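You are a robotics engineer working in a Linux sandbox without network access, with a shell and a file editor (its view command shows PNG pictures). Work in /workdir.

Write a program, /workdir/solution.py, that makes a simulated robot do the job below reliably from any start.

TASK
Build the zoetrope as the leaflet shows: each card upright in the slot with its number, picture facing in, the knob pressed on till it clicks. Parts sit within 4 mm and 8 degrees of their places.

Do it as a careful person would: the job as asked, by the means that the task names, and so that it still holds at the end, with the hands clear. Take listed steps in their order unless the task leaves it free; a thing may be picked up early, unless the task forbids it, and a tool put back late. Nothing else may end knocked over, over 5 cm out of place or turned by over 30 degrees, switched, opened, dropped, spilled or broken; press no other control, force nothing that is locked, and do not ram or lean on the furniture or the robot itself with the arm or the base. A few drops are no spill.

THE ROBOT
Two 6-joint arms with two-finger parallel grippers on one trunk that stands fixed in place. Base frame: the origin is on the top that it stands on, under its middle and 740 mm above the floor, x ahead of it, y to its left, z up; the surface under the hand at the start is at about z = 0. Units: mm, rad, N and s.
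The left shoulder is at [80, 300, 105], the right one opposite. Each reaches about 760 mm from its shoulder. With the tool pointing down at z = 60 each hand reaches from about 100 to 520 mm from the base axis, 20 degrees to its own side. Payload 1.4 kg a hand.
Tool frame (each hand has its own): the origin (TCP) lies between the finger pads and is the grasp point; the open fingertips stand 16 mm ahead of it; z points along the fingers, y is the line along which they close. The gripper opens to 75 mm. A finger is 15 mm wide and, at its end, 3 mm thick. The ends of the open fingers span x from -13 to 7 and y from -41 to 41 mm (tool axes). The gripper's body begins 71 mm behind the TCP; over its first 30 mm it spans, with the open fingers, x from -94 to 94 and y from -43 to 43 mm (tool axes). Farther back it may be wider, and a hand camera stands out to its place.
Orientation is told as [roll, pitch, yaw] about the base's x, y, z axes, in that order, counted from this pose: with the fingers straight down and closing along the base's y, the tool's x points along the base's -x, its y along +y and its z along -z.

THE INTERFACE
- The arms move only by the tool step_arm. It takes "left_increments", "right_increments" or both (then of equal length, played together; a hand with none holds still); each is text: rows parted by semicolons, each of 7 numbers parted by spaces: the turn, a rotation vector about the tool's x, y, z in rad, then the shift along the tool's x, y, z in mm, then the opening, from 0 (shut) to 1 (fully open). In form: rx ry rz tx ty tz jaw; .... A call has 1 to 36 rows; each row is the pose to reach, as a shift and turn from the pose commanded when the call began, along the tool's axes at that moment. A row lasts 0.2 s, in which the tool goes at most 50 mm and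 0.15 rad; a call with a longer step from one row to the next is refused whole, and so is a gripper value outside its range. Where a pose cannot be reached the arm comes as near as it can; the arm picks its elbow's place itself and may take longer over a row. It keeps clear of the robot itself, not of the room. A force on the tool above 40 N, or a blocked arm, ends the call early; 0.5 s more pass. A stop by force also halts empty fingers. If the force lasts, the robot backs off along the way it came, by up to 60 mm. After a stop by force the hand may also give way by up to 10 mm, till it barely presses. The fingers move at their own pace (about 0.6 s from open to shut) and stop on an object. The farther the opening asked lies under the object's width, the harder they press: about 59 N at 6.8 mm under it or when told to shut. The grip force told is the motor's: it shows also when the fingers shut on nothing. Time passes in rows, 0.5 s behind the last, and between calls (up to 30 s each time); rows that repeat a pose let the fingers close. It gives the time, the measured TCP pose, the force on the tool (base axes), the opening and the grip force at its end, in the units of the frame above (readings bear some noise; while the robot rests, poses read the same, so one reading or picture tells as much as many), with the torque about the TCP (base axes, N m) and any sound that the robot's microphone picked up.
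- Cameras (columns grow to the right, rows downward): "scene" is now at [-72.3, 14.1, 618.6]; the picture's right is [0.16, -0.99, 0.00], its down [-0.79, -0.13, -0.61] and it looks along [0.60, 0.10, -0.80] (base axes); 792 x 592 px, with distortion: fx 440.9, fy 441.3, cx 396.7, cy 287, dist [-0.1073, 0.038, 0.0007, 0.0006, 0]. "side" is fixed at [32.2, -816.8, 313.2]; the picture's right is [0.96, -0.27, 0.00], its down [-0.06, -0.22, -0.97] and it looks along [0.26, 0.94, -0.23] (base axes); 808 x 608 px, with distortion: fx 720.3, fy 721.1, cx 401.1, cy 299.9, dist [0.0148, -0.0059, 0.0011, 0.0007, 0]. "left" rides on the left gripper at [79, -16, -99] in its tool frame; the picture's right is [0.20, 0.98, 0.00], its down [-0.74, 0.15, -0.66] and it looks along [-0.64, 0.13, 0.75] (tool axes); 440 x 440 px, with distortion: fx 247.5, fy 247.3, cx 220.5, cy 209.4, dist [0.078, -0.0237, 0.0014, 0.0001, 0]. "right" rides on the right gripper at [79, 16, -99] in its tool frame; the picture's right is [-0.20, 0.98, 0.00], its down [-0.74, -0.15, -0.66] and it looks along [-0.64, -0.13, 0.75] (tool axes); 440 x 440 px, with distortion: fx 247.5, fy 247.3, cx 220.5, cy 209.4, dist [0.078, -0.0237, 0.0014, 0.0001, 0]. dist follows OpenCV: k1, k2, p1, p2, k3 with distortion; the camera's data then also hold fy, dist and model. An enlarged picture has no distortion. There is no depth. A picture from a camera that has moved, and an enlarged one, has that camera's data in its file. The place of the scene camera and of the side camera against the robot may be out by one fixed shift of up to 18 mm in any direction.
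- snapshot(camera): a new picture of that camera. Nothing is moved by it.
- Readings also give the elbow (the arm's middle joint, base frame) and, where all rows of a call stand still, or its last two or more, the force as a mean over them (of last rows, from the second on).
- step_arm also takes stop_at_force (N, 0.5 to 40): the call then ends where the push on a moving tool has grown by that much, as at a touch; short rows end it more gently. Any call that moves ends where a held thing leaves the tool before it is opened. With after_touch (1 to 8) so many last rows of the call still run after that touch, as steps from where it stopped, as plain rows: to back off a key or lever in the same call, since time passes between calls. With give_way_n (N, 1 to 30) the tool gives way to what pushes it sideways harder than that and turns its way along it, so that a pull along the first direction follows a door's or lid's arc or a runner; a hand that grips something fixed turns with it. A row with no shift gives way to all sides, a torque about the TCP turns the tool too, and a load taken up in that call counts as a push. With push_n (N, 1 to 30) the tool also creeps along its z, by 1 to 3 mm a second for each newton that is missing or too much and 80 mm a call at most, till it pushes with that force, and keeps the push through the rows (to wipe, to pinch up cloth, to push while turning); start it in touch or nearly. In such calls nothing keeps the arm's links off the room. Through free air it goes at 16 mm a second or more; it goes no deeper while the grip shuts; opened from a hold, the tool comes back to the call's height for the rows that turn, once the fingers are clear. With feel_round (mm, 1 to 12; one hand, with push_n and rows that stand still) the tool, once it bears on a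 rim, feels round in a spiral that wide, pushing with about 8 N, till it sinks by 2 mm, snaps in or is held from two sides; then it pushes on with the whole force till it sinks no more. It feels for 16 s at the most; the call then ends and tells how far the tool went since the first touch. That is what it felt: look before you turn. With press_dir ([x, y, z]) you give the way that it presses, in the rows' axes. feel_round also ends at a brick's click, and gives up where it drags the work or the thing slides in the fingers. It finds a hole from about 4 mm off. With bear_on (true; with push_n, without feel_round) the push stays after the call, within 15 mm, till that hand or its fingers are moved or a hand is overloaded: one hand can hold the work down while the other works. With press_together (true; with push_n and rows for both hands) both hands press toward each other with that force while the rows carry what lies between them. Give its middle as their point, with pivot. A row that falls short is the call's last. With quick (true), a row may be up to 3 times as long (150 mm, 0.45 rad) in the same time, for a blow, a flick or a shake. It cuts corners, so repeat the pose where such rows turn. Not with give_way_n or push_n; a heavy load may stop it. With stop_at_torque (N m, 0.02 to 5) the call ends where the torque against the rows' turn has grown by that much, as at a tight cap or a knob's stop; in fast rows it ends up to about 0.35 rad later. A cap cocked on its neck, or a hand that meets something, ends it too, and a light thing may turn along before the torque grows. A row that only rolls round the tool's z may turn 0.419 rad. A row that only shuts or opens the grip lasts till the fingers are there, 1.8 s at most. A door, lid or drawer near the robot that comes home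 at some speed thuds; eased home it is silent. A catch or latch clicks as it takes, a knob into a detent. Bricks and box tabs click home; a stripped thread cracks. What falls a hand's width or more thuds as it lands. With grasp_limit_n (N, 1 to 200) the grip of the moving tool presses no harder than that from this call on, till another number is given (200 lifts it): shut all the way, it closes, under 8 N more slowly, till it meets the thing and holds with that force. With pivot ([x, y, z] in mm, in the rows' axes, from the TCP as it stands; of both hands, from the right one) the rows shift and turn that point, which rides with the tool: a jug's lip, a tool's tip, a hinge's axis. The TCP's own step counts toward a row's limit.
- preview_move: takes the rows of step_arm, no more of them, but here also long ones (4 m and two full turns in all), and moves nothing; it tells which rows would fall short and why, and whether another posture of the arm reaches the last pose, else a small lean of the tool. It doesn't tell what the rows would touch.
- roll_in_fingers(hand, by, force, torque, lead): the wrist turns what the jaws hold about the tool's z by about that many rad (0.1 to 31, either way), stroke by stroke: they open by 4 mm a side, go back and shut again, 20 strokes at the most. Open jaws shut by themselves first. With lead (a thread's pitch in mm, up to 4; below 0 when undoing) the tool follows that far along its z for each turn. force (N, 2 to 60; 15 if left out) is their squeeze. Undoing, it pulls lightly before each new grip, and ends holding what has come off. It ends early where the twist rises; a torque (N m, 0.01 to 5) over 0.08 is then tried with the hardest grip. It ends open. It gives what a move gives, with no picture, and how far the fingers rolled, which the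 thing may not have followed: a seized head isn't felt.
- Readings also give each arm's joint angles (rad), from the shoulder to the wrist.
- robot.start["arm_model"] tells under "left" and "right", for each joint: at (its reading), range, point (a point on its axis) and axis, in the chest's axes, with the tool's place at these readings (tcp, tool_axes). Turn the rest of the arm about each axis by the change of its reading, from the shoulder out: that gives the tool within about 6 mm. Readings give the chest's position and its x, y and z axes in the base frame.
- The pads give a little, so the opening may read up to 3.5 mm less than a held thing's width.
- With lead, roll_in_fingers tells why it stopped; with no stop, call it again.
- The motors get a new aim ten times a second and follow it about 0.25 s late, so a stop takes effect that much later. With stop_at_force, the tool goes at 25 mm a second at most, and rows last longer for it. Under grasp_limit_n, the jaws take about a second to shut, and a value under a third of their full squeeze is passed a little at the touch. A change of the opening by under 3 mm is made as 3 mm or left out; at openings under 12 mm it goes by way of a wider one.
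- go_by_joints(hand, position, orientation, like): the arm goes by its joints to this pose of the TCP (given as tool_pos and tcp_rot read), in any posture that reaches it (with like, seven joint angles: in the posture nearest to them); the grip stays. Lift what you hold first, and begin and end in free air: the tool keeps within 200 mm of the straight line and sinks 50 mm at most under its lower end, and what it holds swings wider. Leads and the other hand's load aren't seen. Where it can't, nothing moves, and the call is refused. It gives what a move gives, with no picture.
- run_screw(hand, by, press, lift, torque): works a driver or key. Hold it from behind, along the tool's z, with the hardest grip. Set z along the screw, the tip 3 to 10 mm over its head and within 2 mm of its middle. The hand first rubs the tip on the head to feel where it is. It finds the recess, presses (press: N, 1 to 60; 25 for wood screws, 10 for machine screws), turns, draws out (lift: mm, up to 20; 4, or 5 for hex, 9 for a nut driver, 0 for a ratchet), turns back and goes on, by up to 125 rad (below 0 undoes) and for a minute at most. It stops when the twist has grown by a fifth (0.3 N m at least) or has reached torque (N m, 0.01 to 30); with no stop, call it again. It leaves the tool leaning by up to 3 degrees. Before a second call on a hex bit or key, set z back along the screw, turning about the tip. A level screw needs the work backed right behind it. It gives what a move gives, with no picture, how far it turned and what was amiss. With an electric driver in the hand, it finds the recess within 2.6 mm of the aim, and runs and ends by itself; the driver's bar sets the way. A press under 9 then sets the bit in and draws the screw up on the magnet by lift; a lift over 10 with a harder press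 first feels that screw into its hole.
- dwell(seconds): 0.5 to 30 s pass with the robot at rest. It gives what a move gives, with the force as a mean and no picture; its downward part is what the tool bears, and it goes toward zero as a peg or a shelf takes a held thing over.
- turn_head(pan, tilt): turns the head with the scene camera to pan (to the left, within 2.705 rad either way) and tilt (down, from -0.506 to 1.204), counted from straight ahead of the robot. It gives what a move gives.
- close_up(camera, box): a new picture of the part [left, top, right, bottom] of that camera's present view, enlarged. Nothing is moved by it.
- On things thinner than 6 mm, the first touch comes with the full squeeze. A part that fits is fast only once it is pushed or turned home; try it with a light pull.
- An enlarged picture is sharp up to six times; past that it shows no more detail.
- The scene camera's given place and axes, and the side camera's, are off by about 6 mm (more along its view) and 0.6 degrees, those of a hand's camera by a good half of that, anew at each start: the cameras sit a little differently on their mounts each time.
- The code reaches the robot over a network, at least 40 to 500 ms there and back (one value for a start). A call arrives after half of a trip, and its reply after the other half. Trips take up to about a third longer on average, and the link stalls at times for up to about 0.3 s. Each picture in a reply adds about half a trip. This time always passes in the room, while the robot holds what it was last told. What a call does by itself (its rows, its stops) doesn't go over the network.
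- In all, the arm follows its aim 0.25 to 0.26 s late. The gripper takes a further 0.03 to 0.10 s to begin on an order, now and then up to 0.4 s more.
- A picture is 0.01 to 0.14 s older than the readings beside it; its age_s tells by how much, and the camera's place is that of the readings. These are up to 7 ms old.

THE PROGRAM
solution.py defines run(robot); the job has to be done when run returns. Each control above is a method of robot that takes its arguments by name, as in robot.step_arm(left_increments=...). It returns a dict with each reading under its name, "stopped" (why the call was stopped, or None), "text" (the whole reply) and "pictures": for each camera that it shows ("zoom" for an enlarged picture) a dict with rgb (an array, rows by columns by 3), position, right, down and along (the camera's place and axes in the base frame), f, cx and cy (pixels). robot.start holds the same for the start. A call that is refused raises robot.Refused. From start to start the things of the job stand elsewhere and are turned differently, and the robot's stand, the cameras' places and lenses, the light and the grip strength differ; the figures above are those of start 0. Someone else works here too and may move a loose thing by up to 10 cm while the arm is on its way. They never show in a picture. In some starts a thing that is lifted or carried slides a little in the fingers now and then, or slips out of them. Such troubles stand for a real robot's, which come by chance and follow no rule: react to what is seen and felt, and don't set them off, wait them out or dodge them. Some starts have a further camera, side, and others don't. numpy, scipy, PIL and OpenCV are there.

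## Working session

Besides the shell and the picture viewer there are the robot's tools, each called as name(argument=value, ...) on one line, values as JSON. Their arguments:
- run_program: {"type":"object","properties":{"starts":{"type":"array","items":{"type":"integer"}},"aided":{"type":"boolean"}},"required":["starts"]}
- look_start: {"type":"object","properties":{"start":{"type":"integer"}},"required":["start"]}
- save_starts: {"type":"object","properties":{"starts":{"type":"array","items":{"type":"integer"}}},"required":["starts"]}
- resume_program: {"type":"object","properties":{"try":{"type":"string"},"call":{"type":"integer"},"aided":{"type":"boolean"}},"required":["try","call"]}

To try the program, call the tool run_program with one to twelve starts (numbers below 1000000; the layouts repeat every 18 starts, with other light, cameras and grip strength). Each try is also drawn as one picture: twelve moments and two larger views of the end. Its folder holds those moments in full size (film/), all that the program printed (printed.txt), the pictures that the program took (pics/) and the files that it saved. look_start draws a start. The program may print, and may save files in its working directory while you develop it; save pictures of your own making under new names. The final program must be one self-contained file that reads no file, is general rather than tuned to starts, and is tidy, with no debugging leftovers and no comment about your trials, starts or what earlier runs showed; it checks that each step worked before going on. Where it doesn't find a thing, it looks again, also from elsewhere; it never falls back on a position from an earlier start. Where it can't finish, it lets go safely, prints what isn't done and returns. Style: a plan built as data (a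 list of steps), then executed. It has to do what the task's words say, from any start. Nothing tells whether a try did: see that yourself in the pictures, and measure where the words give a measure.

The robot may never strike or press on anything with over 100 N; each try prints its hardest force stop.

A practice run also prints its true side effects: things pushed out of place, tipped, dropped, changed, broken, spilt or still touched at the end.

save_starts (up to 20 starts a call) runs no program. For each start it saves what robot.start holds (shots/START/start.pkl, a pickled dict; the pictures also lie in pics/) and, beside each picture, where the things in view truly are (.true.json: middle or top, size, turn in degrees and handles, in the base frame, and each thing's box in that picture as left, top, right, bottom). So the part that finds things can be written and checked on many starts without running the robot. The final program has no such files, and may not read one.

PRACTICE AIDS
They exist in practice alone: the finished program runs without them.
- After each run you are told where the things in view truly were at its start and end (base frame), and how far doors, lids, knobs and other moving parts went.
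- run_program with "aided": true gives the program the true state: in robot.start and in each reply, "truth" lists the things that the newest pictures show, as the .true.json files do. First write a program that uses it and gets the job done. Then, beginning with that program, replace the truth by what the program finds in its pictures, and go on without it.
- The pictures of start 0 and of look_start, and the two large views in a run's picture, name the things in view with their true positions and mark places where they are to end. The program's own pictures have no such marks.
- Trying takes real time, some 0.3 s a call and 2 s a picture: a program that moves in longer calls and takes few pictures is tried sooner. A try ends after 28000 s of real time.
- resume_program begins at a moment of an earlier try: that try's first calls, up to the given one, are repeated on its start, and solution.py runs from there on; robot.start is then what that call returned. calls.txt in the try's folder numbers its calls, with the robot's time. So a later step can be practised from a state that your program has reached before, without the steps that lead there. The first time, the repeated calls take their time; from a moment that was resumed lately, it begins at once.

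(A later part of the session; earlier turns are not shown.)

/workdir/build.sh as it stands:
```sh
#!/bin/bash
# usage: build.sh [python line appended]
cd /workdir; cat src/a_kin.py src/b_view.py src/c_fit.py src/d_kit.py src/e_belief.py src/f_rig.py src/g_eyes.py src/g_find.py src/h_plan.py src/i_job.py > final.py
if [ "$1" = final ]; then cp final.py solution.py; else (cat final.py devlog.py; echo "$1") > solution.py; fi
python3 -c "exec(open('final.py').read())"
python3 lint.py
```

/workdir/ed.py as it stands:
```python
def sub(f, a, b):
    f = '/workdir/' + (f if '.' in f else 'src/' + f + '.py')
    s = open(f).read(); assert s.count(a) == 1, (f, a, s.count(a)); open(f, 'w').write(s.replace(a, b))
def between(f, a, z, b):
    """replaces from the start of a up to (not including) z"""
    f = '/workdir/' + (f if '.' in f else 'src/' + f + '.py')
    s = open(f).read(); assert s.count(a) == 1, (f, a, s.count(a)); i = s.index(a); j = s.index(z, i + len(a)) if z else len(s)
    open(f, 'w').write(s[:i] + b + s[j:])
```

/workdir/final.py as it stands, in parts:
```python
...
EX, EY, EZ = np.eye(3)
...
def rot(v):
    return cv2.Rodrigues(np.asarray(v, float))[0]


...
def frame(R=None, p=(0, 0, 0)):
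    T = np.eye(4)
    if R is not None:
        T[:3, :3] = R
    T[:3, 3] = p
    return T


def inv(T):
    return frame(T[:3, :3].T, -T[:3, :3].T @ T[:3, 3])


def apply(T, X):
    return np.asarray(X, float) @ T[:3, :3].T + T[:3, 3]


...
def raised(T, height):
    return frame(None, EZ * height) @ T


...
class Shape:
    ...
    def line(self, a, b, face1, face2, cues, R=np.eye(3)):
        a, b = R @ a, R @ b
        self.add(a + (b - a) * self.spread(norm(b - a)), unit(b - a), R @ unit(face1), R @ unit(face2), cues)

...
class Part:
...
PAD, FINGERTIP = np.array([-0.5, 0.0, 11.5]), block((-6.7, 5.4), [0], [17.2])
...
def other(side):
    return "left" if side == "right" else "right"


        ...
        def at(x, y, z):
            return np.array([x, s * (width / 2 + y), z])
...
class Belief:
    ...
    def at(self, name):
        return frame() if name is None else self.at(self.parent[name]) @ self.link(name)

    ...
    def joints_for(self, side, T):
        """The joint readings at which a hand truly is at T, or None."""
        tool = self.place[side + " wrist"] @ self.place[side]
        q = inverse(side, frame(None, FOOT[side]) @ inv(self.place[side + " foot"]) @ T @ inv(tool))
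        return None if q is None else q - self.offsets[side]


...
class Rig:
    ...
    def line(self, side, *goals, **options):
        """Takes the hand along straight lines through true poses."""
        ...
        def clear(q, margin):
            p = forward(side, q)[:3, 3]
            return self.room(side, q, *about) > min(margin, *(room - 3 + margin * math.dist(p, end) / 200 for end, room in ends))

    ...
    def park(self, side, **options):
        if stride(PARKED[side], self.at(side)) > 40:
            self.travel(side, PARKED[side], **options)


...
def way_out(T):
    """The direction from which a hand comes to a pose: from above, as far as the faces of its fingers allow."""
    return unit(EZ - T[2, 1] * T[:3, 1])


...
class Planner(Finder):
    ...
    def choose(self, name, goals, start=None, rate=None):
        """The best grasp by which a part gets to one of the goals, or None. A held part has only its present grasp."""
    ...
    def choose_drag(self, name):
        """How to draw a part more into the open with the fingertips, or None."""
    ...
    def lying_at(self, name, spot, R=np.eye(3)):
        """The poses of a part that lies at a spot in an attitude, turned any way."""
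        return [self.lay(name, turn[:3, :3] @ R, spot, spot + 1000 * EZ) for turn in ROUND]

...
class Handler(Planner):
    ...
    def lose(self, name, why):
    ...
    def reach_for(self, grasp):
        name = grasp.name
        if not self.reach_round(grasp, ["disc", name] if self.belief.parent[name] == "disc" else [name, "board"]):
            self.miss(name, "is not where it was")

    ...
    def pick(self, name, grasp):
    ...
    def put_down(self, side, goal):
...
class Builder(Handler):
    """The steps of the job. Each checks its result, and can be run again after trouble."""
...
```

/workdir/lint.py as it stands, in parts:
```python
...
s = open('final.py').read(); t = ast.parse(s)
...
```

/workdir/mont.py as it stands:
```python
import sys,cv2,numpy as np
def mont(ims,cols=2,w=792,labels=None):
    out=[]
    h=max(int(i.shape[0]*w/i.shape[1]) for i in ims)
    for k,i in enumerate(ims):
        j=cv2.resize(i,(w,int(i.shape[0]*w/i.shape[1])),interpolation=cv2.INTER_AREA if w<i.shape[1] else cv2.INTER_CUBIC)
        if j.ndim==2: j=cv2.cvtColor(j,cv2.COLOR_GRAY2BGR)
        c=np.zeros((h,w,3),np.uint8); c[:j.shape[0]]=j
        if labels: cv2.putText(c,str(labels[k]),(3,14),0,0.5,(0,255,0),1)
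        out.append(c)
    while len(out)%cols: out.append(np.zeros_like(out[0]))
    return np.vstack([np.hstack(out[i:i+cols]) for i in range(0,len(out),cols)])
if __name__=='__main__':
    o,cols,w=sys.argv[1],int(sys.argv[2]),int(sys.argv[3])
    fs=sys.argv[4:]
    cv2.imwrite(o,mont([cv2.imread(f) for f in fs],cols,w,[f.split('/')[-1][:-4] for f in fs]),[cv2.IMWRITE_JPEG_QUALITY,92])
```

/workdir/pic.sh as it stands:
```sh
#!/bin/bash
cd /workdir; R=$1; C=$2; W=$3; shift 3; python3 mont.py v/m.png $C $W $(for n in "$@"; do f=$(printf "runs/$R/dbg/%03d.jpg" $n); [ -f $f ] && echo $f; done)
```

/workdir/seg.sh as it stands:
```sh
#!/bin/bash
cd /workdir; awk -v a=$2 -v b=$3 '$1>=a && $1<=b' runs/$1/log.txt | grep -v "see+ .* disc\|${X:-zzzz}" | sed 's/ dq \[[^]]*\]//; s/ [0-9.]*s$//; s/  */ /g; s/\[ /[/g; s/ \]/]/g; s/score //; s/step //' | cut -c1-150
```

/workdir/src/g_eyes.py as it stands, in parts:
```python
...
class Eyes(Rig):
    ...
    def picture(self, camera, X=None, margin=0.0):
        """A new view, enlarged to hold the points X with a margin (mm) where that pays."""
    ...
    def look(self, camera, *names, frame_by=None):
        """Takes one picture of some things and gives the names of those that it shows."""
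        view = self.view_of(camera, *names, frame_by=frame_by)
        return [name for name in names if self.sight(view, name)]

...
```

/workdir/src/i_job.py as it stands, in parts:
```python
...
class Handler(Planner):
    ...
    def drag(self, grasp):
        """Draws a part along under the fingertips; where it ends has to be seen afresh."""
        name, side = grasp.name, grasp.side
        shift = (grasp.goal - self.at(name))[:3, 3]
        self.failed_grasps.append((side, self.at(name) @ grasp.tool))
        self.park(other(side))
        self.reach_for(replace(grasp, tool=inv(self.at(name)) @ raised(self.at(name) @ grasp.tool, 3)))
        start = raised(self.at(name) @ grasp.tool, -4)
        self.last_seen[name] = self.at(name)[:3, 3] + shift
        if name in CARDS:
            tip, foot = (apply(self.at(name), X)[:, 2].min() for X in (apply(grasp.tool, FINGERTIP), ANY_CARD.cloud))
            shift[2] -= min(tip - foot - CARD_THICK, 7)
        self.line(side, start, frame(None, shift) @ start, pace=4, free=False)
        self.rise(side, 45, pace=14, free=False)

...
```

```bash
cd /workdir && grep "FOUND\|PICK\|DRAG\|PRINT\|CLOSER\|PUTDOWN\| grip\|CRASH" runs/058_*/log.txt | cut -c1-220 | head -40; sed -n 60,140p devlog.py
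```

```text
568 PICK washer left  cost 5.2 lean 25 at [250.5 142.3  11.9] q [-0.7 -0.3  2.5  0.5  0.1  0.2] to [358.9  32.2 132.7] [-0.7  0.2  1.5  1.  -0.   0. ]
575  grip left 0 -> 18.7 34.6
578 PRINT put the washer on the spindle: dropped on purpose
579  grip left 13.0 -> 13.0 0.1
582 REFOUND left 0.74 washer [287.7 113.6  13.8] tilt 0 yaw -0
585 CLOSER True washer [287.2 114.1  15. ] tilt 0 yaw 0
585 PICK washer left  cost 6.7 lean 40 at [286.8 114.1  11.1] q [-0.7 -0.3  2.6  0.1 -0.1 -0. ] to [358.8  32.2 132.7] [-0.7  0.   1.8  0.6 -0.   0. ]
596  grip left 0 -> 18.7 34.8
615  grip left 31.7 -> 32.0 0.1
    ok = old(s, name); report('CLOSER %s' % ok, s, name); return ok
def report(tag, s, name):
    T = s.at(name); c = apply(T, PARTS[name].shape.middle)
    tr = min(TRUTH, key=lambda t: math.dist(t['centre'], c), default=None)
    log(tag, name, c, 'tilt %.0f yaw %.0f' % (math.degrees(tilt(T)), math.degrees(bearing(T[:3, 0]))), *((tr['name'], c - tr['centre'], tr['tilt'], tr['yaw']) if tr and math.dist(tr['centre'], c) < 25 else ()))
@wrapm(Rig, 'grip')
def _(old, s, side, jaw, **k):
    old(s, side, jaw, **k); log(' grip', side, jaw, '->', s.arms[side].width, s.reply[side + '_grasp_force'])
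@wrapm(Eyes, 'picture')
def _(old, s, *a, **k):
    v = old(s, *a, **k); v.n = CALLS[0]; v.dbg = v.rgb[..., ::-1].copy(); cv2.imwrite('dbg/%03d.jpg' % v.n, v.dbg)
    pickle.dump((dict(rgb=cv2.imencode('.jpg', v.rgb, [1, 97, cv2.IMWRITE_JPEG_SAMPLING_FACTOR, cv2.IMWRITE_JPEG_SAMPLING_FACTOR_444])[1], f=v.f[0], fy=v.f[1], cx=v.c[0], cy=v.c[1]), v.camera, state_of(s)), open('dbg/%03d.pkl' % v.n, 'wb'))
    return v
def state_of(s):
    b = s.belief
    return dict(belief=dict(parent=dict(b.parent), place=dict(b.place), rows=dict(b.rows), joints=dict(b.joints), offsets={k: v.copy() for k, v in b.offsets.items()}, P=b.P.copy()),
                arms={k: {n: v for n, v in vars(a).items() if n != 'camera'} for k, a in s.arms.items()}, shapes=list(b.shape), calls=CALLS[0],
                rest={k: v for k, v in vars(s).items() if k not in ('robot', 'belief', 'arms', 'at', 'reply', 'variation')})
def shape_named(n):
    return PARTS[n].shape if n in PARTS else dict(board=BOARD, holder=HOLDER, peg=PEG, leaflet=LEAFLET).get(n.split()[0])
def restore(s, st):
    vars(s.belief).update(st['belief']); vars(s).update(st.get('rest', {}))
    for k, a in st['arms'].items(): vars(s.arms[k]).update(a)
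    s.belief.shape = {n: shape_named(n) for n in st['shapes'] if shape_named(n)}
@wrapm(Eyes, 'match')
def _(old, s, view, name, shape, *a, **k):
    t = time.time(); out = old(s, view, name, shape, *a, **k); m = out[0]; tag = '  see' + ('+' if a or k else '')
    if m is None: log(tag, view.camera, name, 'nothing')
    else:
        R = s.at(name)[:3, :3]
        log(tag, view.camera, name, 'score %.2f/%.2f n %d sur %.1f' % (m.score, m.closure, m.count, m.surprise), 'step', R @ m.step[3:], np.degrees(R @ m.step[:3]), '%.2fs' % (time.time() - t))
        if hasattr(view, 'dbg'):
            e = shape.outline(inv(m.M)[:3, 3]); uv = image_edges(view, m.M, *e[:3])[1][s.visibility(view.camera, name, shape)(m.M, e[0])]
            for p in uv[view.shows(uv)]: cv2.circle(view.dbg, tuple(np.round(p * 8).astype(int)), 6, (0, 255, 0) if m.score > .36 else (255, 0, 0), -1, cv2.LINE_AA, 3)
            cv2.imwrite('dbg/%03d.jpg' % view.n, view.dbg)
    return out
@wrapm(Builder, 'misfit')
def _(old, s, name, goal):
    T = inv(goal) @ s.at(name)
    log(' rel', name, show(T if name in CARDS else T @ spun(-bearing(T[:3, 0]))), '%.2f' % s.belief.deviation('disc' if name in CARDS else 'stand', name)); return old(s, name, goal)
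@wrapm(Handler, 'pick')
def _(old, s, name, g):
    if g: log('PICK', name, g.side, 'edges' * bool(g.by_edges), 'cost %.1f lean %.0f' % (g.cost, math.degrees(math.pi - tilt(g.tool))), 'at', s.at(name)[:3, 3], 'q', s.belief.joints_for(g.side, s.at(name) @ (other_way_up(name) if g.turned_over else np.eye(4)) @ g.tool), 'to', g.goal[:3, 3], s.belief.joints_for(g.side, g.goal @ g.tool))
    old(s, name, g); log(' in hand', show(g.tool @ s.belief.place[name]))
@wrapm(Handler, 'drag')
def _(old, s, g):
    log('DRAG', g.name, g.side, 'cost %.1f' % g.cost, 'at', apply(g.tool, FINGERTIP.mean(0)), 'by', (g.goal - s.at(g.name))[:3, 3], 'tool z', (s.at(g.name) @ g.tool)[:3, 2]); old(s, g)
@wrapm(Builder, 'skew')
def _(old, s, name):
    v = old(s, name); log(' skew' if v < 0.8 else 'SKEW', name, '%.2f' % v, show(inv(SLOTS[name]) @ s.belief.place[name])); return v
@wrapm(Planner, 'meeting')
def _(old, s, name, cases):
    t = time.process_time(); g = old(s, name, cases); log('MEET', name, g and (g.side, round(g.cost, 1), show(g.goal)), '%.0fs' % (time.process_time() - t)); return g
@wrapm(Builder, 'turn_disc')
def _(old, s, a): log('TURN', round(math.degrees(a))); old(s, a)
@wrapm(Finder, 'settle')
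def _(old, s, find):
    old(s, find); name = find.name; report('REFOUND %s %.2f' % (find.view.camera, find.score) if name in s.last_seen else 'FOUND', s, name)
@wrapm(Builder, 'reorient')
def _(old, s): log('REORIENT'); old(s); log('REORIENTED', show(s.at('board')))
@wrapm(Eyes, 'sight_again')
def _(old, s, view, name, side): v = old(s, view, name, side); log('AGAIN', view.camera, name, side, v); return v
REOR = ()
TOP = False; NOTIP = [0]; PULL = []
@wrapm(Builder, 'tip_back')
def _(old, s, name): log('TIP', name, 'bearing %.0f' % math.degrees(bearing(s.slot(name)[:3, 0]))); old(s, name)
@wrapm(Handler, 'put_down')
def _(old, s, side, goal): log('PUTDOWN', side, s.arms[side].held, goal[:3, 3]); old(s, side, goal)
@wrapm(Builder, 'bear_down')
def _(old, s, side, name):
    log('BEAR', side, s.arms[side].held, 'tilt %.0f' % math.degrees(math.pi - tilt(s.at(side))))
    if not (TOP and s.arms[side].held): old(s, side, name)
def save(rig, tag): pickle.dump(state_of(rig), open(f'state_{tag}.pkl', 'wb')); log('SAVED', tag, 'real %.0f sim %.0f cpu %.0f' % (time.time() - T0, rig.reply['time_s'], time.process_time()))
RESUME, FIRST, LAST, SKIP = None, 0, 99, ()
_carry_out, _run = carry_out, run
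def carry_out(b, step):
    if step not in PLAN: return _carry_out(b, step)
    k = PLAN.index(step)
    if k == 0 and RESUME:
        st = pickle.load(open(RESUME, 'rb')); restore(b, st); b.read(b.robot.start); CALLS[0] = st.get('calls', 0)
    if not FIRST <= k <= LAST or k in SKIP: return True
```

```bash
cd /workdir && cat >> devlog.py <<'E'
def under(part, deg, r=66):
    lower = Builder.lower_onto_spindle; todo = [part]
    def setup(s, name):
        if name not in todo: return lower(s, name)
        todo.clear(); was = s.belief.place[name]
        p = s.at('stand')[:3, 3] + rot(EZ * math.radians(deg)) @ (r, 0, 0); T = frame(None, (p[0], p[1], s.at(name)[2, 3]))
        s.belief.place[name] = inv(s.at('board')) @ T; g = s.choose_drag(name); s.belief.place[name] = was
        grasp = s.choose(name, s.lying_at(name, g.goal[:3, 3])); s.pick(name, grasp); s.put_down(grasp.side, grasp.goal)
        s.park(other(g.side))
        tool = inv(s.at(name)) @ frame(None, s.at(name)[:3, 3]) @ g.tool
        s.reach_for(replace(g, tool=inv(s.at(name)) @ raised(s.at(name) @ tool, 3)))
        start = raised(s.at(name) @ tool, -4); shift = (p - s.at(name)[:3, 3]) * (1.03, 1.03, 0)
        s.line(g.side, start, frame(None, shift) @ start, pace=4, free=False)
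        up = raised(s.at(g.side), 4); s.line(g.side, up, frame(None, 50 * way_out(up)) @ up, pace=6, free=False)
        s.belief.place[name] = inv(s.at('board')) @ T; s.lose(name, 'was pushed under on purpose')
    Builder.lower_onto_spindle = setup
E
./build.sh "RESUME='/workdir/runs/038_start1818/state_21.pkl'; FIRST=22; under('washer', 95); under('knob', 180, 70)"
```

```text
unused: [] lines 2755 longest 152
```

resume_program(try="038_start1818", call=568)

```text
start 1818: the program ran to its end; ended at 812 s after 100 calls; force stops 0; side effects: none; picture: runs/059_start1818/film.png
truly, at the start (base frame, mm): bearing collar middle [144.0, 96.0, 6.0], turned -127.0 degrees; slotted disc middle [237.0, 359.0, 27.0], turned 148.0 degrees; spacer sleeve middle [509.0, 364.0, 26.0], turned 141.0 degrees; picture card middle [260.0, -105.0, 41.0], turned -90.0 degrees; picture card middle [260.0, -177.0, 41.0], turned -90.0 degrees; picture card middle [260.0, -249.0, 41.0], turned -90.0 degrees; picture card middle [260.0, -321.0, 41.0], turned -90.0 degrees; picture card middle [355.0, -105.0, 41.0], turned -90.0 degrees; picture card middle [355.0, -177.0, 41.0], turned -90.0 degrees; picture card middle [355.0, -249.0, 41.0], turned -90.0 degrees; picture card middle [355.0, -321.0, 41.0], turned -90.0 degrees; picture card middle [450.0, -105.0, 41.0], turned -90.0 degrees; picture card middle [450.0, -177.0, 41.0], turned -90.0 degrees; picture card middle [450.0, -249.0, 41.0], turned -90.0 degrees; picture card middle [450.0, -321.0, 41.0], turned -90.0 degrees; top ring middle [435.0, 220.0, 22.0], turned -90.0 degrees
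truly, at the end (base frame, mm): slotted disc middle [360.0, 30.0, 65.0], turned 140.0 degrees; spacer sleeve middle [360.0, 30.0, 98.0], turned 177.0 degrees; picture card middle [404.0, 82.0, 83.0], turned -40.0 degrees; picture card middle [297.0, 6.0, 83.0], turned 110.0 degrees; picture card middle [412.0, -14.0, 83.0], turned -130.0 degrees; picture card middle [308.0, 74.0, 83.0], turned 50.0 degrees; picture card middle [349.0, -37.0, 83.0], turned 170.0 degrees; picture card middle [337.0, 94.0, 83.0], turned 20.0 degrees; picture card middle [427.0, 18.0, 83.0], turned -100.0 degrees; picture card middle [317.0, -22.0, 83.0], turned 140.0 degrees; picture card middle [384.0, -34.0, 83.0], turned -160.0 degrees; picture card middle [295.0, 41.0, 83.0], turned 80.0 degrees; picture card middle [424.0, 53.0, 83.0], turned -70.0 degrees; picture card middle [372.0, 97.0, 83.0], turned -10.0 degrees; top ring middle [360.0, 30.0, 120.0], turned -100.0 degrees; thrust washer middle [360.0, 30.0, 136.0], turned 60.0 degrees
```

```bash
cd /workdir && grep "FOUND\|PICK\|DRAG\|PRINT\|CLOSER\|PUTDOWN\| grip\|CRASH" runs/059_*/log.txt | cut -c1-220 | head -60
```

```text
568 PICK washer left  cost 5.5 lean 0 at [250.5 142.3  11.9] q [-0.5  0.   2.2  0.9 -0.   1.1] to [336.2 160.3  10.1] [-0.3  0.3  1.9  0.9  0.   1.2]
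573  grip left 0 -> 18.7 35.3
575 PUTDOWN left washer [336.2 160.3  10.1]
580  grip left 31.7 -> 31.3 0.1
589 PRINT put the washer on the spindle: the washer was pushed under on purpose
590  grip left 13.7 -> 13.7 0.0
594 REFOUND left 0.89 washer [342.3 142.6  13.2] tilt 0 yaw -0
594 PICK washer left  cost 6.5 lean 0 at [342.  142.6   9.3] q [-0.4  0.3  1.9  0.9 -0.   1.5] to [240.6 -27.9  10.2] [-1.2  0.6  1.5  1.1 -0.  -0.6]
596 PRINT put the washer on the spindle: the washer is not where it was
605 REFOUND scene 0.80 washer [341.4 142.3  13.9] tilt 0 yaw 0
605 PICK washer left  cost 12.2 lean 20 at [341.1 142.3  10. ] q [-0.2  0.4  1.9  1.  -0.3  1.3] to [358.7  32.2 132.9] [-1.   0.3  1.5  1.2  0.3 -1.9]
611  grip left 0 -> 18.7 34.8
629  grip left 31.7 -> 32.0 0.1
632 CRASH Traceback (most recent call last):
632 PRINT press the knob on till it clicks: 'NoneType' object has no attribute 'goal'
633 PICK knob left  cost 4.9 lean 30 at [253.7  87.3  10.5] q [-0.9 -0.2  2.4  0.4  0.2  0.4] to [358.6  32.3 141. ] [-0.7  0.1  1.5  0.9 -0.   0. ]
638  grip left 0 -> 23.0 35.7
651  grip left 0 -> 23.0 57.9
655  grip left 36.0 -> 36.0 0.0
```

```bash
cd /workdir && ./seg.sh 059_start1818 581 597 | grep -v candidate | head -50; ./seg.sh 057_start1818 579 586 | grep -v candidate; ./pic.sh 059_start1818 3 440 584 586 596
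```

```text
581 drive left by [0.1 0.2 30.] short [1.4 -1.2 1.1] F [2.0, -1.3, -0.8] w 31.7
582 see left washer 0.83/0.78 n 124 sur 0.3 [-1.1 -0.9 2.4] [-0.2 0.2 0.]
583 drive right by [-16.5 -473.3 28.9] short [-0.8 -0.2 1.5] F [-1.2, 3.7, -3.0] w 74.9
584 drive left by [3.7 32.3 -1.1] short [-0. -0.4 1.] F [2.1, -0.5, 1.7] w 0.7
585 see left washer 0.90/0.90 n 125 sur 0.2 [-0.4 1.1 1.1] [-0.2 -0.4 -0.]
585 see left board nothing
586 drive left by [-0.4 -20.8 -18.2] short [0.2 -0.3 0.1] F [-4.3, -0.2, 0.3] w 0.7
587 see left washer 0.88/0.89 n 86 sur 0.7 [-1.1 -0.3 0.5] [0. -0.1 0.1]
587 see left board nothing
588 drive left by [17.4 -66.3 -5.3] short [0.6 0. 0.5] F [-3.7, 1.2, 0.5] w 0.7
589 drive left by [0.2 36.9 37.9] short [0.6 -0.6 2.] F [1.6, -0.8, -0.9] w 0.7
589 PRINT put the washer on the spindle: the washer was pushed under on purpose
590 grip left 13.7 -> 13.7 0.0
591 drive left by [0.1 0.1 35.] short [0.9 0.4 1.6] F [0.9, 0.4, -3.1] w 13.7
592 see left ring 0.71/0.70 n 297 sur 0.8 [-1.1 -1.1 2.1] [-0.2 -0.4 -0.]
592 see left stand 0.81/0.68 n 76 sur 0.4 [-0.2 -0.3 0.] [0. 0.1 -0.]
592 see left board 0.93/0.93 n 17 sur 0.7 [-0.1 -0.1 -0.2] [-0. 0.2 0.1]
594 see left washer 0.90/0.89 n 125 sur 0.2 [0.5 -0.5 -1.3] [-0.3 -0.3 -0.]
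594 REFOUND left 0.89 washer [342.3 142.6 13.2] tilt 0 yaw -0
594 PICK washer left cost 6.5 lean 0 at [342. 142.6 9.3] q [-0.4 0.3 1.9 0.9 -0. 1.5] to [240.6 -27.9 10.2] [-1.2 0.6 1.5 1.1 -0. -0.6]
595 drive left by [-7.4 -6.4 -42.3] short [1.5 -0.3 1.2] F [2.4, 0.0, -1.2] w 34.6
596 see left washer nothing
596 see+ left washer nothing
596 see left board nothing
596 PRINT put the washer on the spindle: the washer is not where it was
597 drive left by [0.1 0.2 35.] short [0.3 -0.4 -0.2] F [1.7, -0.8, -1.3] w 34.6
579 see left washer 0.91/0.92 n 86 sur 1.9 [-0.5 0.3 1.3] [-0.7 -1.1 -0.]
579 REFOUND left 0.91 washer [301.5 87.7 14.9] tilt 0 yaw 0
579 DRAG washer left cost 9.2 at [-0.7 2.4 8.6] by [-16.8 62.8 0.] tool z [0.2 -0.4 -0.9]
580 drive right by [-16.4 -473.3 29.1] short [-0.2 -0.7 1.7] F [-1.1, 3.0, -3.3] w 74.9
581 drive left by [-5.7 22.6 -135.4] short [0.5 0.1 0.9] F [-3.8, 1.3, -0.6] w 0.0
582 see left washer 0.77/0.74 n 126 sur 0.9 [-0.6 -1.9 0.8] [0.2 0.8 -0.]
582 see left board nothing
583 drive left by [7. -14.4 -23.6] short [-0.2 0.6 -0.5] F [-0.4, 0.6, 2.2] w 0.0
584 see left washer 0.81/0.81 n 93 sur 2.6 [-1.7 -1.2 0.3] [0.1 0.6 0.1]
584 see left board nothing
585 drive left by [-17.3 63.8 -8.9] short [-0.2 0.3 0.6] F [0.2, -0.6, -0.7] w 0.0
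586 drive left by [0.1 0.2 45.1] short [-0.5 -0.2 0.3] F [1.7, 0.0, -1.1] w 0.0
```

View /workdir/v/m.png

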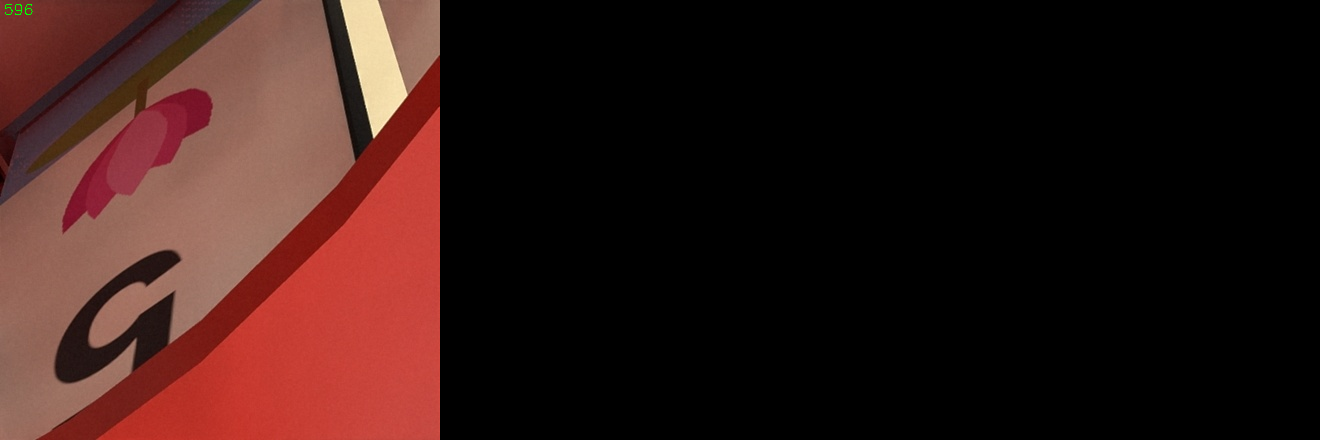

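```bash
cd /workdir && grep -n "def drive" -A48 src/f_rig.py; grep -n "def line" -A22 src/f_rig.py
```

```text
170:    def drive(self, side, path, pace=34.0, jaw=None, free=True, rest=None, press=0.0, start=None):
171-        """Follows a joint path, making up for the joints' friction, lateness and load; at its end it may press down (N)."""
172-        arm, way, poses = self.arms[side], np.zeros(6), []
173-        arm.jaw = arm.jaw if jaw is None or arm.held else jaw
174-        start = self.belief.joints[side] if start is None else start
175-        rows = paced(side, [start, *path], pace)
176-        rest = (3 if pace > 10 else 1) if rest is None else rest
177-        rows = np.vstack([start, rows] + [rows[-1]] * (rest + 1))
178-        weight = PARTS[arm.held].weight if arm.held else 0.0
179-        for before, q, after in zip(rows, rows[1:], rows[2:]):
180-            way = np.clip(way + (q - before) / 0.0008, -1, 1)
181-            load = give(side, q, PAD, EZ * (weight - press * (q == before).all()))
182-            aim = q + arm.sag + arm.friction * way + LATENESS * (after - before) / 2 + load
183-            poses.append(forward(side, np.clip(aim, Q_LOW, Q_HIGH)))
184-        self.send(side, poses)
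185-        if free and self.reply[side + "_ft_force"][2] < 6:
186-            miss = np.clip(rows[-1] - self.belief.joints[side], -0.008, 0.008) * (np.abs(way) == 1)
187-            arm.sag += 0.3 * miss
188-            arm.friction = np.clip(arm.friction + 0.12 * miss * way, 0, 0.03)
189-
190-    def send(self, side, poses, **options):
191-        arm, rows = self.arms[side], []
192-        for A, B in zip([arm.aim, *poses], poses):
193-            n = math.ceil(stride(A, B) / 48 + 1e-6)
194-            rows += [blend(A, B, (k + 1) / n) for k in range(n)]
195-        while rows:
196-            call, rows = rows[:36], rows[36:]
197-            self.read(self.robot.step_arm(**{side + "_increments": "; ".join(map(arm.row, call))}, **options))
198-            arm.aim = call[-1]
199-            if self.reply["stopped"] or "out of reach" in self.reply["text"]:
200-                arm.aim, arm.in_step = pose_of(side, self.reply), False
201-                raise Trouble(f"the {side} arm stopped: {self.reply['stopped'] or 'out of reach'}")
202-
203-    def grip(self, side, jaw, **options):
204-        arm = self.arms[side]
205-        arm.jaw = jaw
206-        self.send(side, [arm.aim] * 2, **options)
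207-
208-    def line(self, side, *goals, **options):
209-        """Takes the hand along straight lines through true poses."""
210-        poses, path = (self.at(side), *goals), []
211-        for A, B in zip(poses, poses[1:]):
212-            n = math.ceil(stride(A, B) / 8 + 0.01)
213-            path += [self.belief.joints_for(side, blend(A, B, (k + 1) / n)) for k in range(n)]
214-        if min(map(joint_margin, path)) < -0.05:
215-            raise Trouble(f"the {side} arm can't reach")
216-        self.drive(side, path, **options)
217-
218-    def route(self, side, goal, jaw):
208:    def line(self, side, *goals, **options):
209-        """Takes the hand along straight lines through true poses."""
210-        poses, path = (self.at(side), *goals), []
211-        for A, B in zip(poses, poses[1:]):
212-            n = math.ceil(stride(A, B) / 8 + 0.01)
213-            path += [self.belief.joints_for(side, blend(A, B, (k + 1) / n)) for k in range(n)]
214-        if min(map(joint_margin, path)) < -0.05:
215-            raise Trouble(f"the {side} arm can't reach")
216-        self.drive(side, path, **options)
217-
218-    def route(self, side, goal, jaw):
219-        """The shortest of some joint paths, rising ever higher, that keeps clear of everything."""
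220-        start, arm = self.belief.joints[side], self.arms[side]
221-        about = (self.obstacles([arm.held]), arm.width if jaw is None or arm.held else jaw, points_of(self.arm_bodies(other(side))))
222-        ends = [(forward(side, q)[:3, 3], self.room(side, q, *about)) for q in (start, goal)]
223-
224-        def clear(q, margin):
225-            p = forward(side, q)[:3, 3]
226-            return self.room(side, q, *about) > min(margin, *(room - 3 + margin * math.dist(p, end) / 200 for end, room in ends))
227-
228-        top = max(end[2] for end, _ in ends)
229-        detours = sorted(product((0, 40, 90, 150, 220), (0, 70, 150)), key=sum)
230-        for margin, (rise, back) in product((25, 12), [(-1000, 0), *detours, *product((-60, -130), (0, -60))]):
```

```bash
cd /workdir && python3 - <<'E'
from ed import sub
sub('src/i_job.py', '''        self.line(side, start, frame(None, shift) @ start, pace=4, free=False)
''', '''        self.line(side, start, pace=3, free=False, rest=2)
        self.line(side, start, frame(None, shift) @ start, pace=4, free=False, start=self.belief.joints_for(side, start))
''')
sub('devlog.py', '''        s.line(g.side, start, frame(None, shift) @ start, pace=4, free=False)
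''', '''        s.line(g.side, start, pace=3, free=False, rest=2); s.look(g.side, name)
        for k in range(3):
            a, b = (frame(None, shift * j / 3) @ start for j in (k, k + 1))
            s.line(g.side, a, b, pace=4, free=False, start=s.belief.joints_for(g.side, a)); s.picture(g.side, apply(s.at(g.side), FINGERTIP), 25)
''')
E
grep -n "def picture" -A14 src/g_eyes.py; ./build.sh "RESUME='/workdir/runs/038_start1818/state_21.pkl'; FIRST=22; LAST=22; under('washer', 95)"
```

```text
11:    def picture(self, camera, X=None, margin=0.0):
12-        """A new view, enlarged to hold the points X with a margin (mm) where that pays."""
13-        K, dist, size = self.lenses[camera]
14-        if X is not None:
15-            Y = apply(inv(self.at(camera + " camera")), X)
16-            depth = np.maximum(Y[:, 2:], 30)
17-            xy = np.clip(np.vstack([(Y[:, :2] + s * margin) / depth for s in (-1, 1)]), -1.1, 1.1)
18-            uv = cv2.projectPoints(np.insert(xy, 2, 1, axis=1), np.zeros(3), np.zeros(3), K, dist)[0][:, 0].clip(0, size)
19-            half = size * max(1 / 6, (np.ptp(uv, axis=0) / size).max()) / 2
20-            if half[0] < 0.45 * size[0]:
21-                middle = np.clip((uv.min(0) + uv.max(0)) / 2, half, size - half)
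22-                box = [int(v) for v in (*(middle - half), *(middle + half))]
23-                return View(self.robot.close_up(camera=camera, box=box)["pictures"]["zoom"], camera)
24-        return View(self.robot.snapshot(camera=camera)["pictures"][camera], camera)
25-
unused: [] lines 2756 longest 152
```

resume_program(try="038_start1818", call=568)

```text
start 1818: the program ran to its end; ended at 915 s after 157 calls; force stops 0; side effects: none; picture: runs/060_start1818/film.png
truly, at the start (base frame, mm): bearing collar middle [144.0, 96.0, 6.0], turned -127.0 degrees; slotted disc middle [237.0, 359.0, 27.0], turned 148.0 degrees; spacer sleeve middle [509.0, 364.0, 26.0], turned 141.0 degrees; picture card middle [260.0, -105.0, 41.0], turned -90.0 degrees; picture card middle [260.0, -177.0, 41.0], turned -90.0 degrees; picture card middle [260.0, -249.0, 41.0], turned -90.0 degrees; picture card middle [260.0, -321.0, 41.0], turned -90.0 degrees; picture card middle [355.0, -105.0, 41.0], turned -90.0 degrees; picture card middle [355.0, -177.0, 41.0], turned -90.0 degrees; picture card middle [355.0, -249.0, 41.0], turned -90.0 degrees; picture card middle [355.0, -321.0, 41.0], turned -90.0 degrees; picture card middle [450.0, -105.0, 41.0], turned -90.0 degrees; picture card middle [450.0, -177.0, 41.0], turned -90.0 degrees; picture card middle [450.0, -249.0, 41.0], turned -90.0 degrees; picture card middle [450.0, -321.0, 41.0], turned -90.0 degrees; top ring middle [435.0, 220.0, 22.0], turned -90.0 degrees
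truly, at the end (base frame, mm): slotted disc middle [360.0, 30.0, 65.0], turned 140.0 degrees; spacer sleeve middle [360.0, 30.0, 98.0], turned 177.0 degrees; picture card middle [404.0, 82.0, 83.0], turned -40.0 degrees; picture card middle [297.0, 6.0, 83.0], turned 110.0 degrees; picture card middle [412.0, -14.0, 83.0], turned -130.0 degrees; picture card middle [308.0, 74.0, 83.0], turned 50.0 degrees; picture card middle [349.0, -37.0, 83.0], turned 170.0 degrees; picture card middle [337.0, 94.0, 83.0], turned 20.0 degrees; picture card middle [427.0, 18.0, 83.0], turned -100.0 degrees; picture card middle [317.0, -22.0, 83.0], turned 140.0 degrees; picture card middle [384.0, -34.0, 83.0], turned -160.0 degrees; picture card middle [295.0, 41.0, 83.0], turned 80.0 degrees; picture card middle [424.0, 53.0, 83.0], turned -70.0 degrees; picture card middle [372.0, 97.0, 83.0], turned -10.0 degrees; top ring middle [360.0, 30.0, 120.0], turned -100.0 degrees; thrust washer middle [360.0, 30.0, 136.0], turned -109.0 degrees
```

```bash
cd /workdir && ./seg.sh 060_start1818 583 640 | grep -v "candidate\|see" | head -60
```

```text
583 drive left by [2.3 1. -33.2] short [1. 1. -3.7] F [-1.2, 0.0, 10.7] w 18.7
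584 grip left 31.7 -> 31.3 0.1
585 drive left by [0.1 0.2 30.] short [1.7 -0.7 1.1] F [1.5, -0.8, -1.6] w 31.7
587 drive right by [-16.5 -473.3 28.9] short [-0.8 -0.2 0.6] F [-0.1, 3.9, -3.1] w 74.9
588 drive left by [3.2 34.5 -1.2] short [-0.3 -0. 0.3] F [0.0, -0.4, 1.4] w 0.7
590 drive left by [-0.6 -19.6 -19.2] short [-0.7 -0.9 1.4] F [-4.6, -0.4, 1.5] w 0.7
592 drive left by [-1.9 -2.5 1.8] short [0.1 0.3 1.] F [5.0, 1.5, -1.6] w 0.7
594 drive left by [-0.3 -0.4 -5.5] short [1.1 2.8 -3.9] F [-0.7, 1.0, 5.7] w 0.7
596 drive left by [6.8 -18.6 -4.1] short [1.3 2. -4.4] F [-6.3, 0.6, 3.4] w 0.7
598 drive left by [7.8 -19.4 -3.9] short [2.1 2.8 -4.6] F [-1.2, 0.3, 2.1] w 0.7
600 drive left by [8.2 -18.7 -4.2] short [0.7 -0.4 0.1] F [-4.3, 1.0, 0.7] w 0.7
602 drive left by [0.4 37. 37.8] short [0.5 -0. 1.5] F [0.6, -1.5, -2.5] w 0.7
602 PRINT put the washer on the spindle: the washer was pushed under on purpose
603 grip left 13.7 -> 13.7 0.1
604 drive left by [0.1 0.1 35.] short [0.9 -0.2 0.8] F [0.1, -0.1, -1.8] w 13.7
607 REFOUND left 0.88 washer [346.2 127.2 13.6] tilt 0 yaw -0
607 PICK washer left cost 8.7 lean 10 at [345.8 127.2 9.7] q [-0.3 0.3 2. 0.9 -0.2 1.7] to [240.6 -28. 10.3] [-1.3 0.6 1.5 1.1 0.1 -1.]
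608 drive left by [-2.4 -19.4 -42.1] short [-0.2 -0.1 -0.1] F [-4.6, 1.3, -0.4] w 34.9
609 PRINT put the washer on the spindle: the washer is not where it was
610 drive left by [0.1 0.2 35.] short [1.5 -0.2 1.] F [1.6, -0.7, -2.8] w 34.9
618 REFOUND scene 0.75 washer [345.7 127. 13.6] tilt 0 yaw 0
619 drive left by [-97.6 42.1 -12.1] short [-1. 0.2 0.5] F [-2.9, 2.2, -1.6] w 74.9
621 CLOSER True washer [345.7 127. 14.1] tilt 0 yaw 0
621 PICK washer left cost 14.5 lean 20 at [345.3 127. 10.2] q [-0.3 0.2 2.2 0.7 -0.3 1.9] to [358.7 32.3 132.9] [-1. 0.3 1.5 1.2 0.3 -1.9]
622 drive right by [80.3 419.8 -29.5] short [-0.8 0.4 -0.4] F [2.0, 0.2, 1.7] w 74.9
623 drive left by [94.9 -39. -19.9] short [1. -0.1 1.3] F [-4.9, 0.5, -0.7] w 35.3
624 PRINT put the washer on the spindle: the washer is not where it was
625 drive left by [0.1 0.2 35.] short [1. 0.4 0.2] F [1.9, 0.3, -1.5] w 35.3
625 REORIENT
626 drive right by [-81.8 -419.6 29.7] short [0.6 0.1 1.2] F [-1.2, 4.3, -3.3] w 74.9
627 drive left by [-209.5 506.9 152.7] short [1. -0.4 1.2] F [-0.5, 0.5, -2.7] w 35.3
630 drive left by [69.2 -496.5 -47.] short [0.4 -0.4 -0.2] F [1.2, 0.5, 0.8] w 74.9
632 drive left by [-65.4 496.8 47.6] short [0.5 2.6 -0.1] F [-0.5, -3.3, -2.7] w 74.9
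633 drive right by [85.4 534.4 -38.9] short [2.2 -1.8 -0.1] F [2.1, 1.4, 1.4] w 74.9
634 REORIENTED [359.9 32.5 10.4] r[-0. 0.1 0.3]
636 REFOUND scene 0.75 washer [345.3 126.8 14.2] tilt 0 yaw 0
637 drive left by [114.3 -468. -163.9] short [1.2 1.7 0.2] F [-2.5, 0.7, 1.3] w 74.9
639 CLOSER True washer [345.8 127. 14.] tilt 0 yaw 0
639 PICK washer left cost 18.6 lean 20 at [345.5 127. 10.1] q [-0.2 0.3 2. 0.8 -0.3 1.6] to [358.7 32.3 133.] [-1. 0.3 1.5 1.2 0.3 -1.9]
640 drive right by [-2.2 -115.4 12.2] short [-0.5 0.3 -0.5] F [0.4, 2.2, 1.5] w 74.9
```

```bash
cd /workdir && grep -n "def hidden" -B8 -A14 src/*.py | cut -d- -f2- | cut -c1-170; grep -n "def cheapest" -A6 src/h_plan.py; grep -n "def visibility" -A28 src/g_eyes.py; grep -n "hidden(" src/*.py; sed -n 1,86p src/h_plan.py
```

```text
247-                self.belief.shape.pop(name, None)
248-            if best.score > 0.55:
249-                return best
250-        raise Trouble(f"the {name} is nowhere to be seen")
251-
252-    def eye_at(self, side, T):
253-        return apply(T, self.belief.place[side + " camera"][:3, 3])
254-
src/g_find.py:255:    def hidden(self, name, eye):
256-        """The share of a part that other things hide from an eye."""
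257-        X, things = apply(self.at(name), PARTS[name].shape.cloud), self.things((name, "board"))
258-        return np.any([solid.hides(apply(inv(F), X), apply(inv(F), eye), 1.0) for F, body in things for solid in body.solids], 0).mean()
259-
260-    def go_to_see(self, name):
261-        """Takes an empty hand to where its camera has a good view of a part. Gives that hand."""
262-        pose, cloud = self.at(name), self.obstacles(["board"])
263-        point = apply(pose, PARTS[name].shape.middle)
264-
265-        def cost(side, T):
266-            eye = self.eye_at(side, T)
267-            facing = abs(unit(eye - point) @ pose[:3, 0]) if name in CARDS else 0.0
268-            return self.strain(side, T, FULL_OPENING, cloud) + 8 * self.hidden(name, eye) - 6 * min(facing, 0.6) + math.dist(eye, point) / 100
269-
44:def cheapest(grasps):
45-    return min((grasp for grasp in grasps if grasp.cost < math.inf), key=lambda grasp: grasp.cost, default=None)
46-
47-
48-def grip_frame(height, lean):
49-    R = tool_axes(0, lean)
50-    return frame(R, EZ * height - R @ PAD)
37:    def visibility(self, camera, name, shape):
38-        """A function that tells which points of a thing, at a pose in the camera's frame, nothing else hides."""
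39-        screens = self.screens(camera, name)
40-        middles = np.array([apply(T, body.middle) for T, body, _ in screens])
41-        radii = np.array([body.radius + grow + shape.radius for _, body, grow in screens])
42-
43-        def visible(M, P):
44-            aim, seen = apply(M, shape.middle), np.ones(len(P), bool)
45-            apart = np.linalg.norm(middles - np.clip(middles @ aim / (aim @ aim), 0, 1)[:, None] * aim, axis=1)
46-            for T, body, grow in (screens[k] for k in np.flatnonzero(apart < radii)):
47-                X, eye = apply(inv(T) @ M, P), inv(T)[:3, 3]
48-                for solid in body.solids:
49-                    seen &= ~solid.hides(X, eye, grow)
50-            return seen
51-        return visible
52-
53-    def in_view(self, view, name):
54-        """The share of a thing that a view should show."""
55-        M, shape = self.belief.between(view.camera + " camera", name)[0], self.belief.shape[name]
56-        return (view.shows(view.pixels(apply(M, shape.cloud))) & self.visibility(view.camera, name, shape)(M, shape.cloud)).mean()
57-
58-    def facing(self, camera, name):
59-        """How squarely a camera sees a card's front or back, 0 to 1."""
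60-        return abs(unit(self.belief.between(name, camera + " camera")[0][:3, 3] - PARTS[name].shape.middle)[0])
61-
62-    def match(self, view, name, shape, guesses=(np.eye(4),), slack=0):
63-        """The best match of a thing's outline from some guessed moves of it, with that guess and the match's noise."""
64-        M, J = self.belief.between(view.camera + " camera", name)
65-        visible, options = self.visibility(view.camera, name, shape), []
src/g_find.py:255:    def hidden(self, name, eye):
src/g_find.py:268:            return self.strain(side, T, FULL_OPENING, cloud) + 8 * self.hidden(name, eye) - 6 * min(facing, 0.6) + math.dist(eye, point) / 100
src/h_plan.py:327:        grasp = cheapest(replace(g, cost=g.cost + 20 * self.hidden(name, self.eye_at(g.side, raised(pose @ g.tool, 40))))


# ---------------------------------------------------------------- choosing grasps

LEANS = np.radians([-30, -20, -10, 0, 10, 15, 20, 25, 30, 35, 40, 45, 55, 60, 65, 75, 90, 105, 120])
ROUND = [spun(k * math.pi / 12) for k in range(24)]
BACK = frame(None, -40 * EZ)
NUDGE = 9.0                     # from behind a leaning card to the back of an upright one


@dataclass
class Grasp:
    name: str
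    side: str
    tool: np.ndarray            # the hand's frame in the part's
    goal: np.ndarray = None     # where the part is taken to
    cost: float = 0.0
    turned_over: bool = False
    presses: bool = False       # the fingers are shut and only bear on the part

    @property
    def width(self):
        if self.name in CARDS:
            return round(np.abs(self.tool[:2, 1]) @ (CARD_THICK, CARD_WIDTH), 1)
        if self.name == "knob" and self.tool[2, 2] > 0.7:
            return STEM
        part, closing = PARTS[self.name], self.tool[:3, 1]
        return part.width if self.square else round(part.width * norm(closing[:2]) + part.height * abs(closing[2]), 1)

    @property
    def square(self):
        """Whether the fingers close across the part's axis."""
        return abs(self.tool[2, 1]) < 0.35

    @property
    def by_edges(self):
        return self.name in CARDS and self.width > 20

    @property
    def opening(self):
        return 0.0 if self.presses else self.width + (9 if self.by_edges else 15)


def cheapest(grasps):
    return min((grasp for grasp in grasps if grasp.cost < math.inf), key=lambda grasp: grasp.cost, default=None)


def grip_frame(height, lean):
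    R = tool_axes(0, lean)
    return frame(R, EZ * height - R @ PAD)


def plain_grasps(name, side):
    """The grasps by which a part can be built in, each with its turn about the part's axis and its lean."""
    for lean, turn in product(LEANS, ROUND[6::12] if name in CARDS else ROUND):
        grazing = name in CARDS and lean < 0.1          # an upright finger's flank comes close to the next card
        yield Grasp(name, side, turn @ grip_frame(PARTS[name].grip, lean), cost=2 * lean ** 2 + 2.5 * grazing), turn, lean


def stem_grasps(side):
    """Grasps of the knob that leave its head free for the other hand."""
    return [Grasp("knob", side, turn @ grip_frame(3, math.pi + lean), cost=2 * lean ** 2) for turn, lean in product(ROUND, LEANS[:10])]


def card_grasps(name, side, pose):
    """Grasps of a fallen card. Those of its lower end cost less, since they leave its top free for the other hand."""
    for turn, angle, (height, way) in product(ROUND[6::12], np.radians(range(-90, 91, 15)), ((13, math.pi), (49, 0))):
        yield Grasp(name, side, turn @ grip_frame(height, way + angle), cost=height / 8)
    s = math.copysign(1, pose[2, 0])
    slope = math.atan2(s * pose[2, 1], s * pose[2, 0])
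    rolls = {round(share * slope, 1) for share in (0, 0.5, 1) if abs(share * slope) < 0.7}
    for turn, lean, roll, height in product(ROUND[::12], np.radians(range(-72, 73, 12)), rolls, range(7, 56, 8)):
        tool = spun(roll) @ frame(rot(EY * s * math.pi / 2), EZ * height) @ turn @ grip_frame(0, lean)
        reach = CARD_THICK / 2 + CARD_WIDTH / 2 * abs(math.sin(roll)) + apply(grip_frame(0, lean), FINGERTIP)[:, 2].min()
        cost = 3 + 8 * lean ** 2 + 5 * roll ** 2 + abs(height - 15) / 10 + 3 * (height > 25)
        yield Grasp(name, side, frame(None, -s * reach * spun(roll)[:3, 0]) @ tool, cost=cost)


def pinches_of(name, side, pose):
    """Grasps of a lying bush from any side. Those across it or by its ends cost least, since the others may turn it."""
    level = frame(rot(EZ * bearing(pose[:3, 2])), apply(pose, PARTS[name].shape.middle))
    for turn, lean in product(range(16), np.radians(range(-48, 49, 12))):
        tool = inv(pose) @ level @ spun(turn * math.pi / 8) @ grip_frame(0, lean)
        yield Grasp(name, side, tool, cost=2 * lean ** 2 + 12 * abs(tool[2, 1]) * norm(tool[:2, 1]))
```

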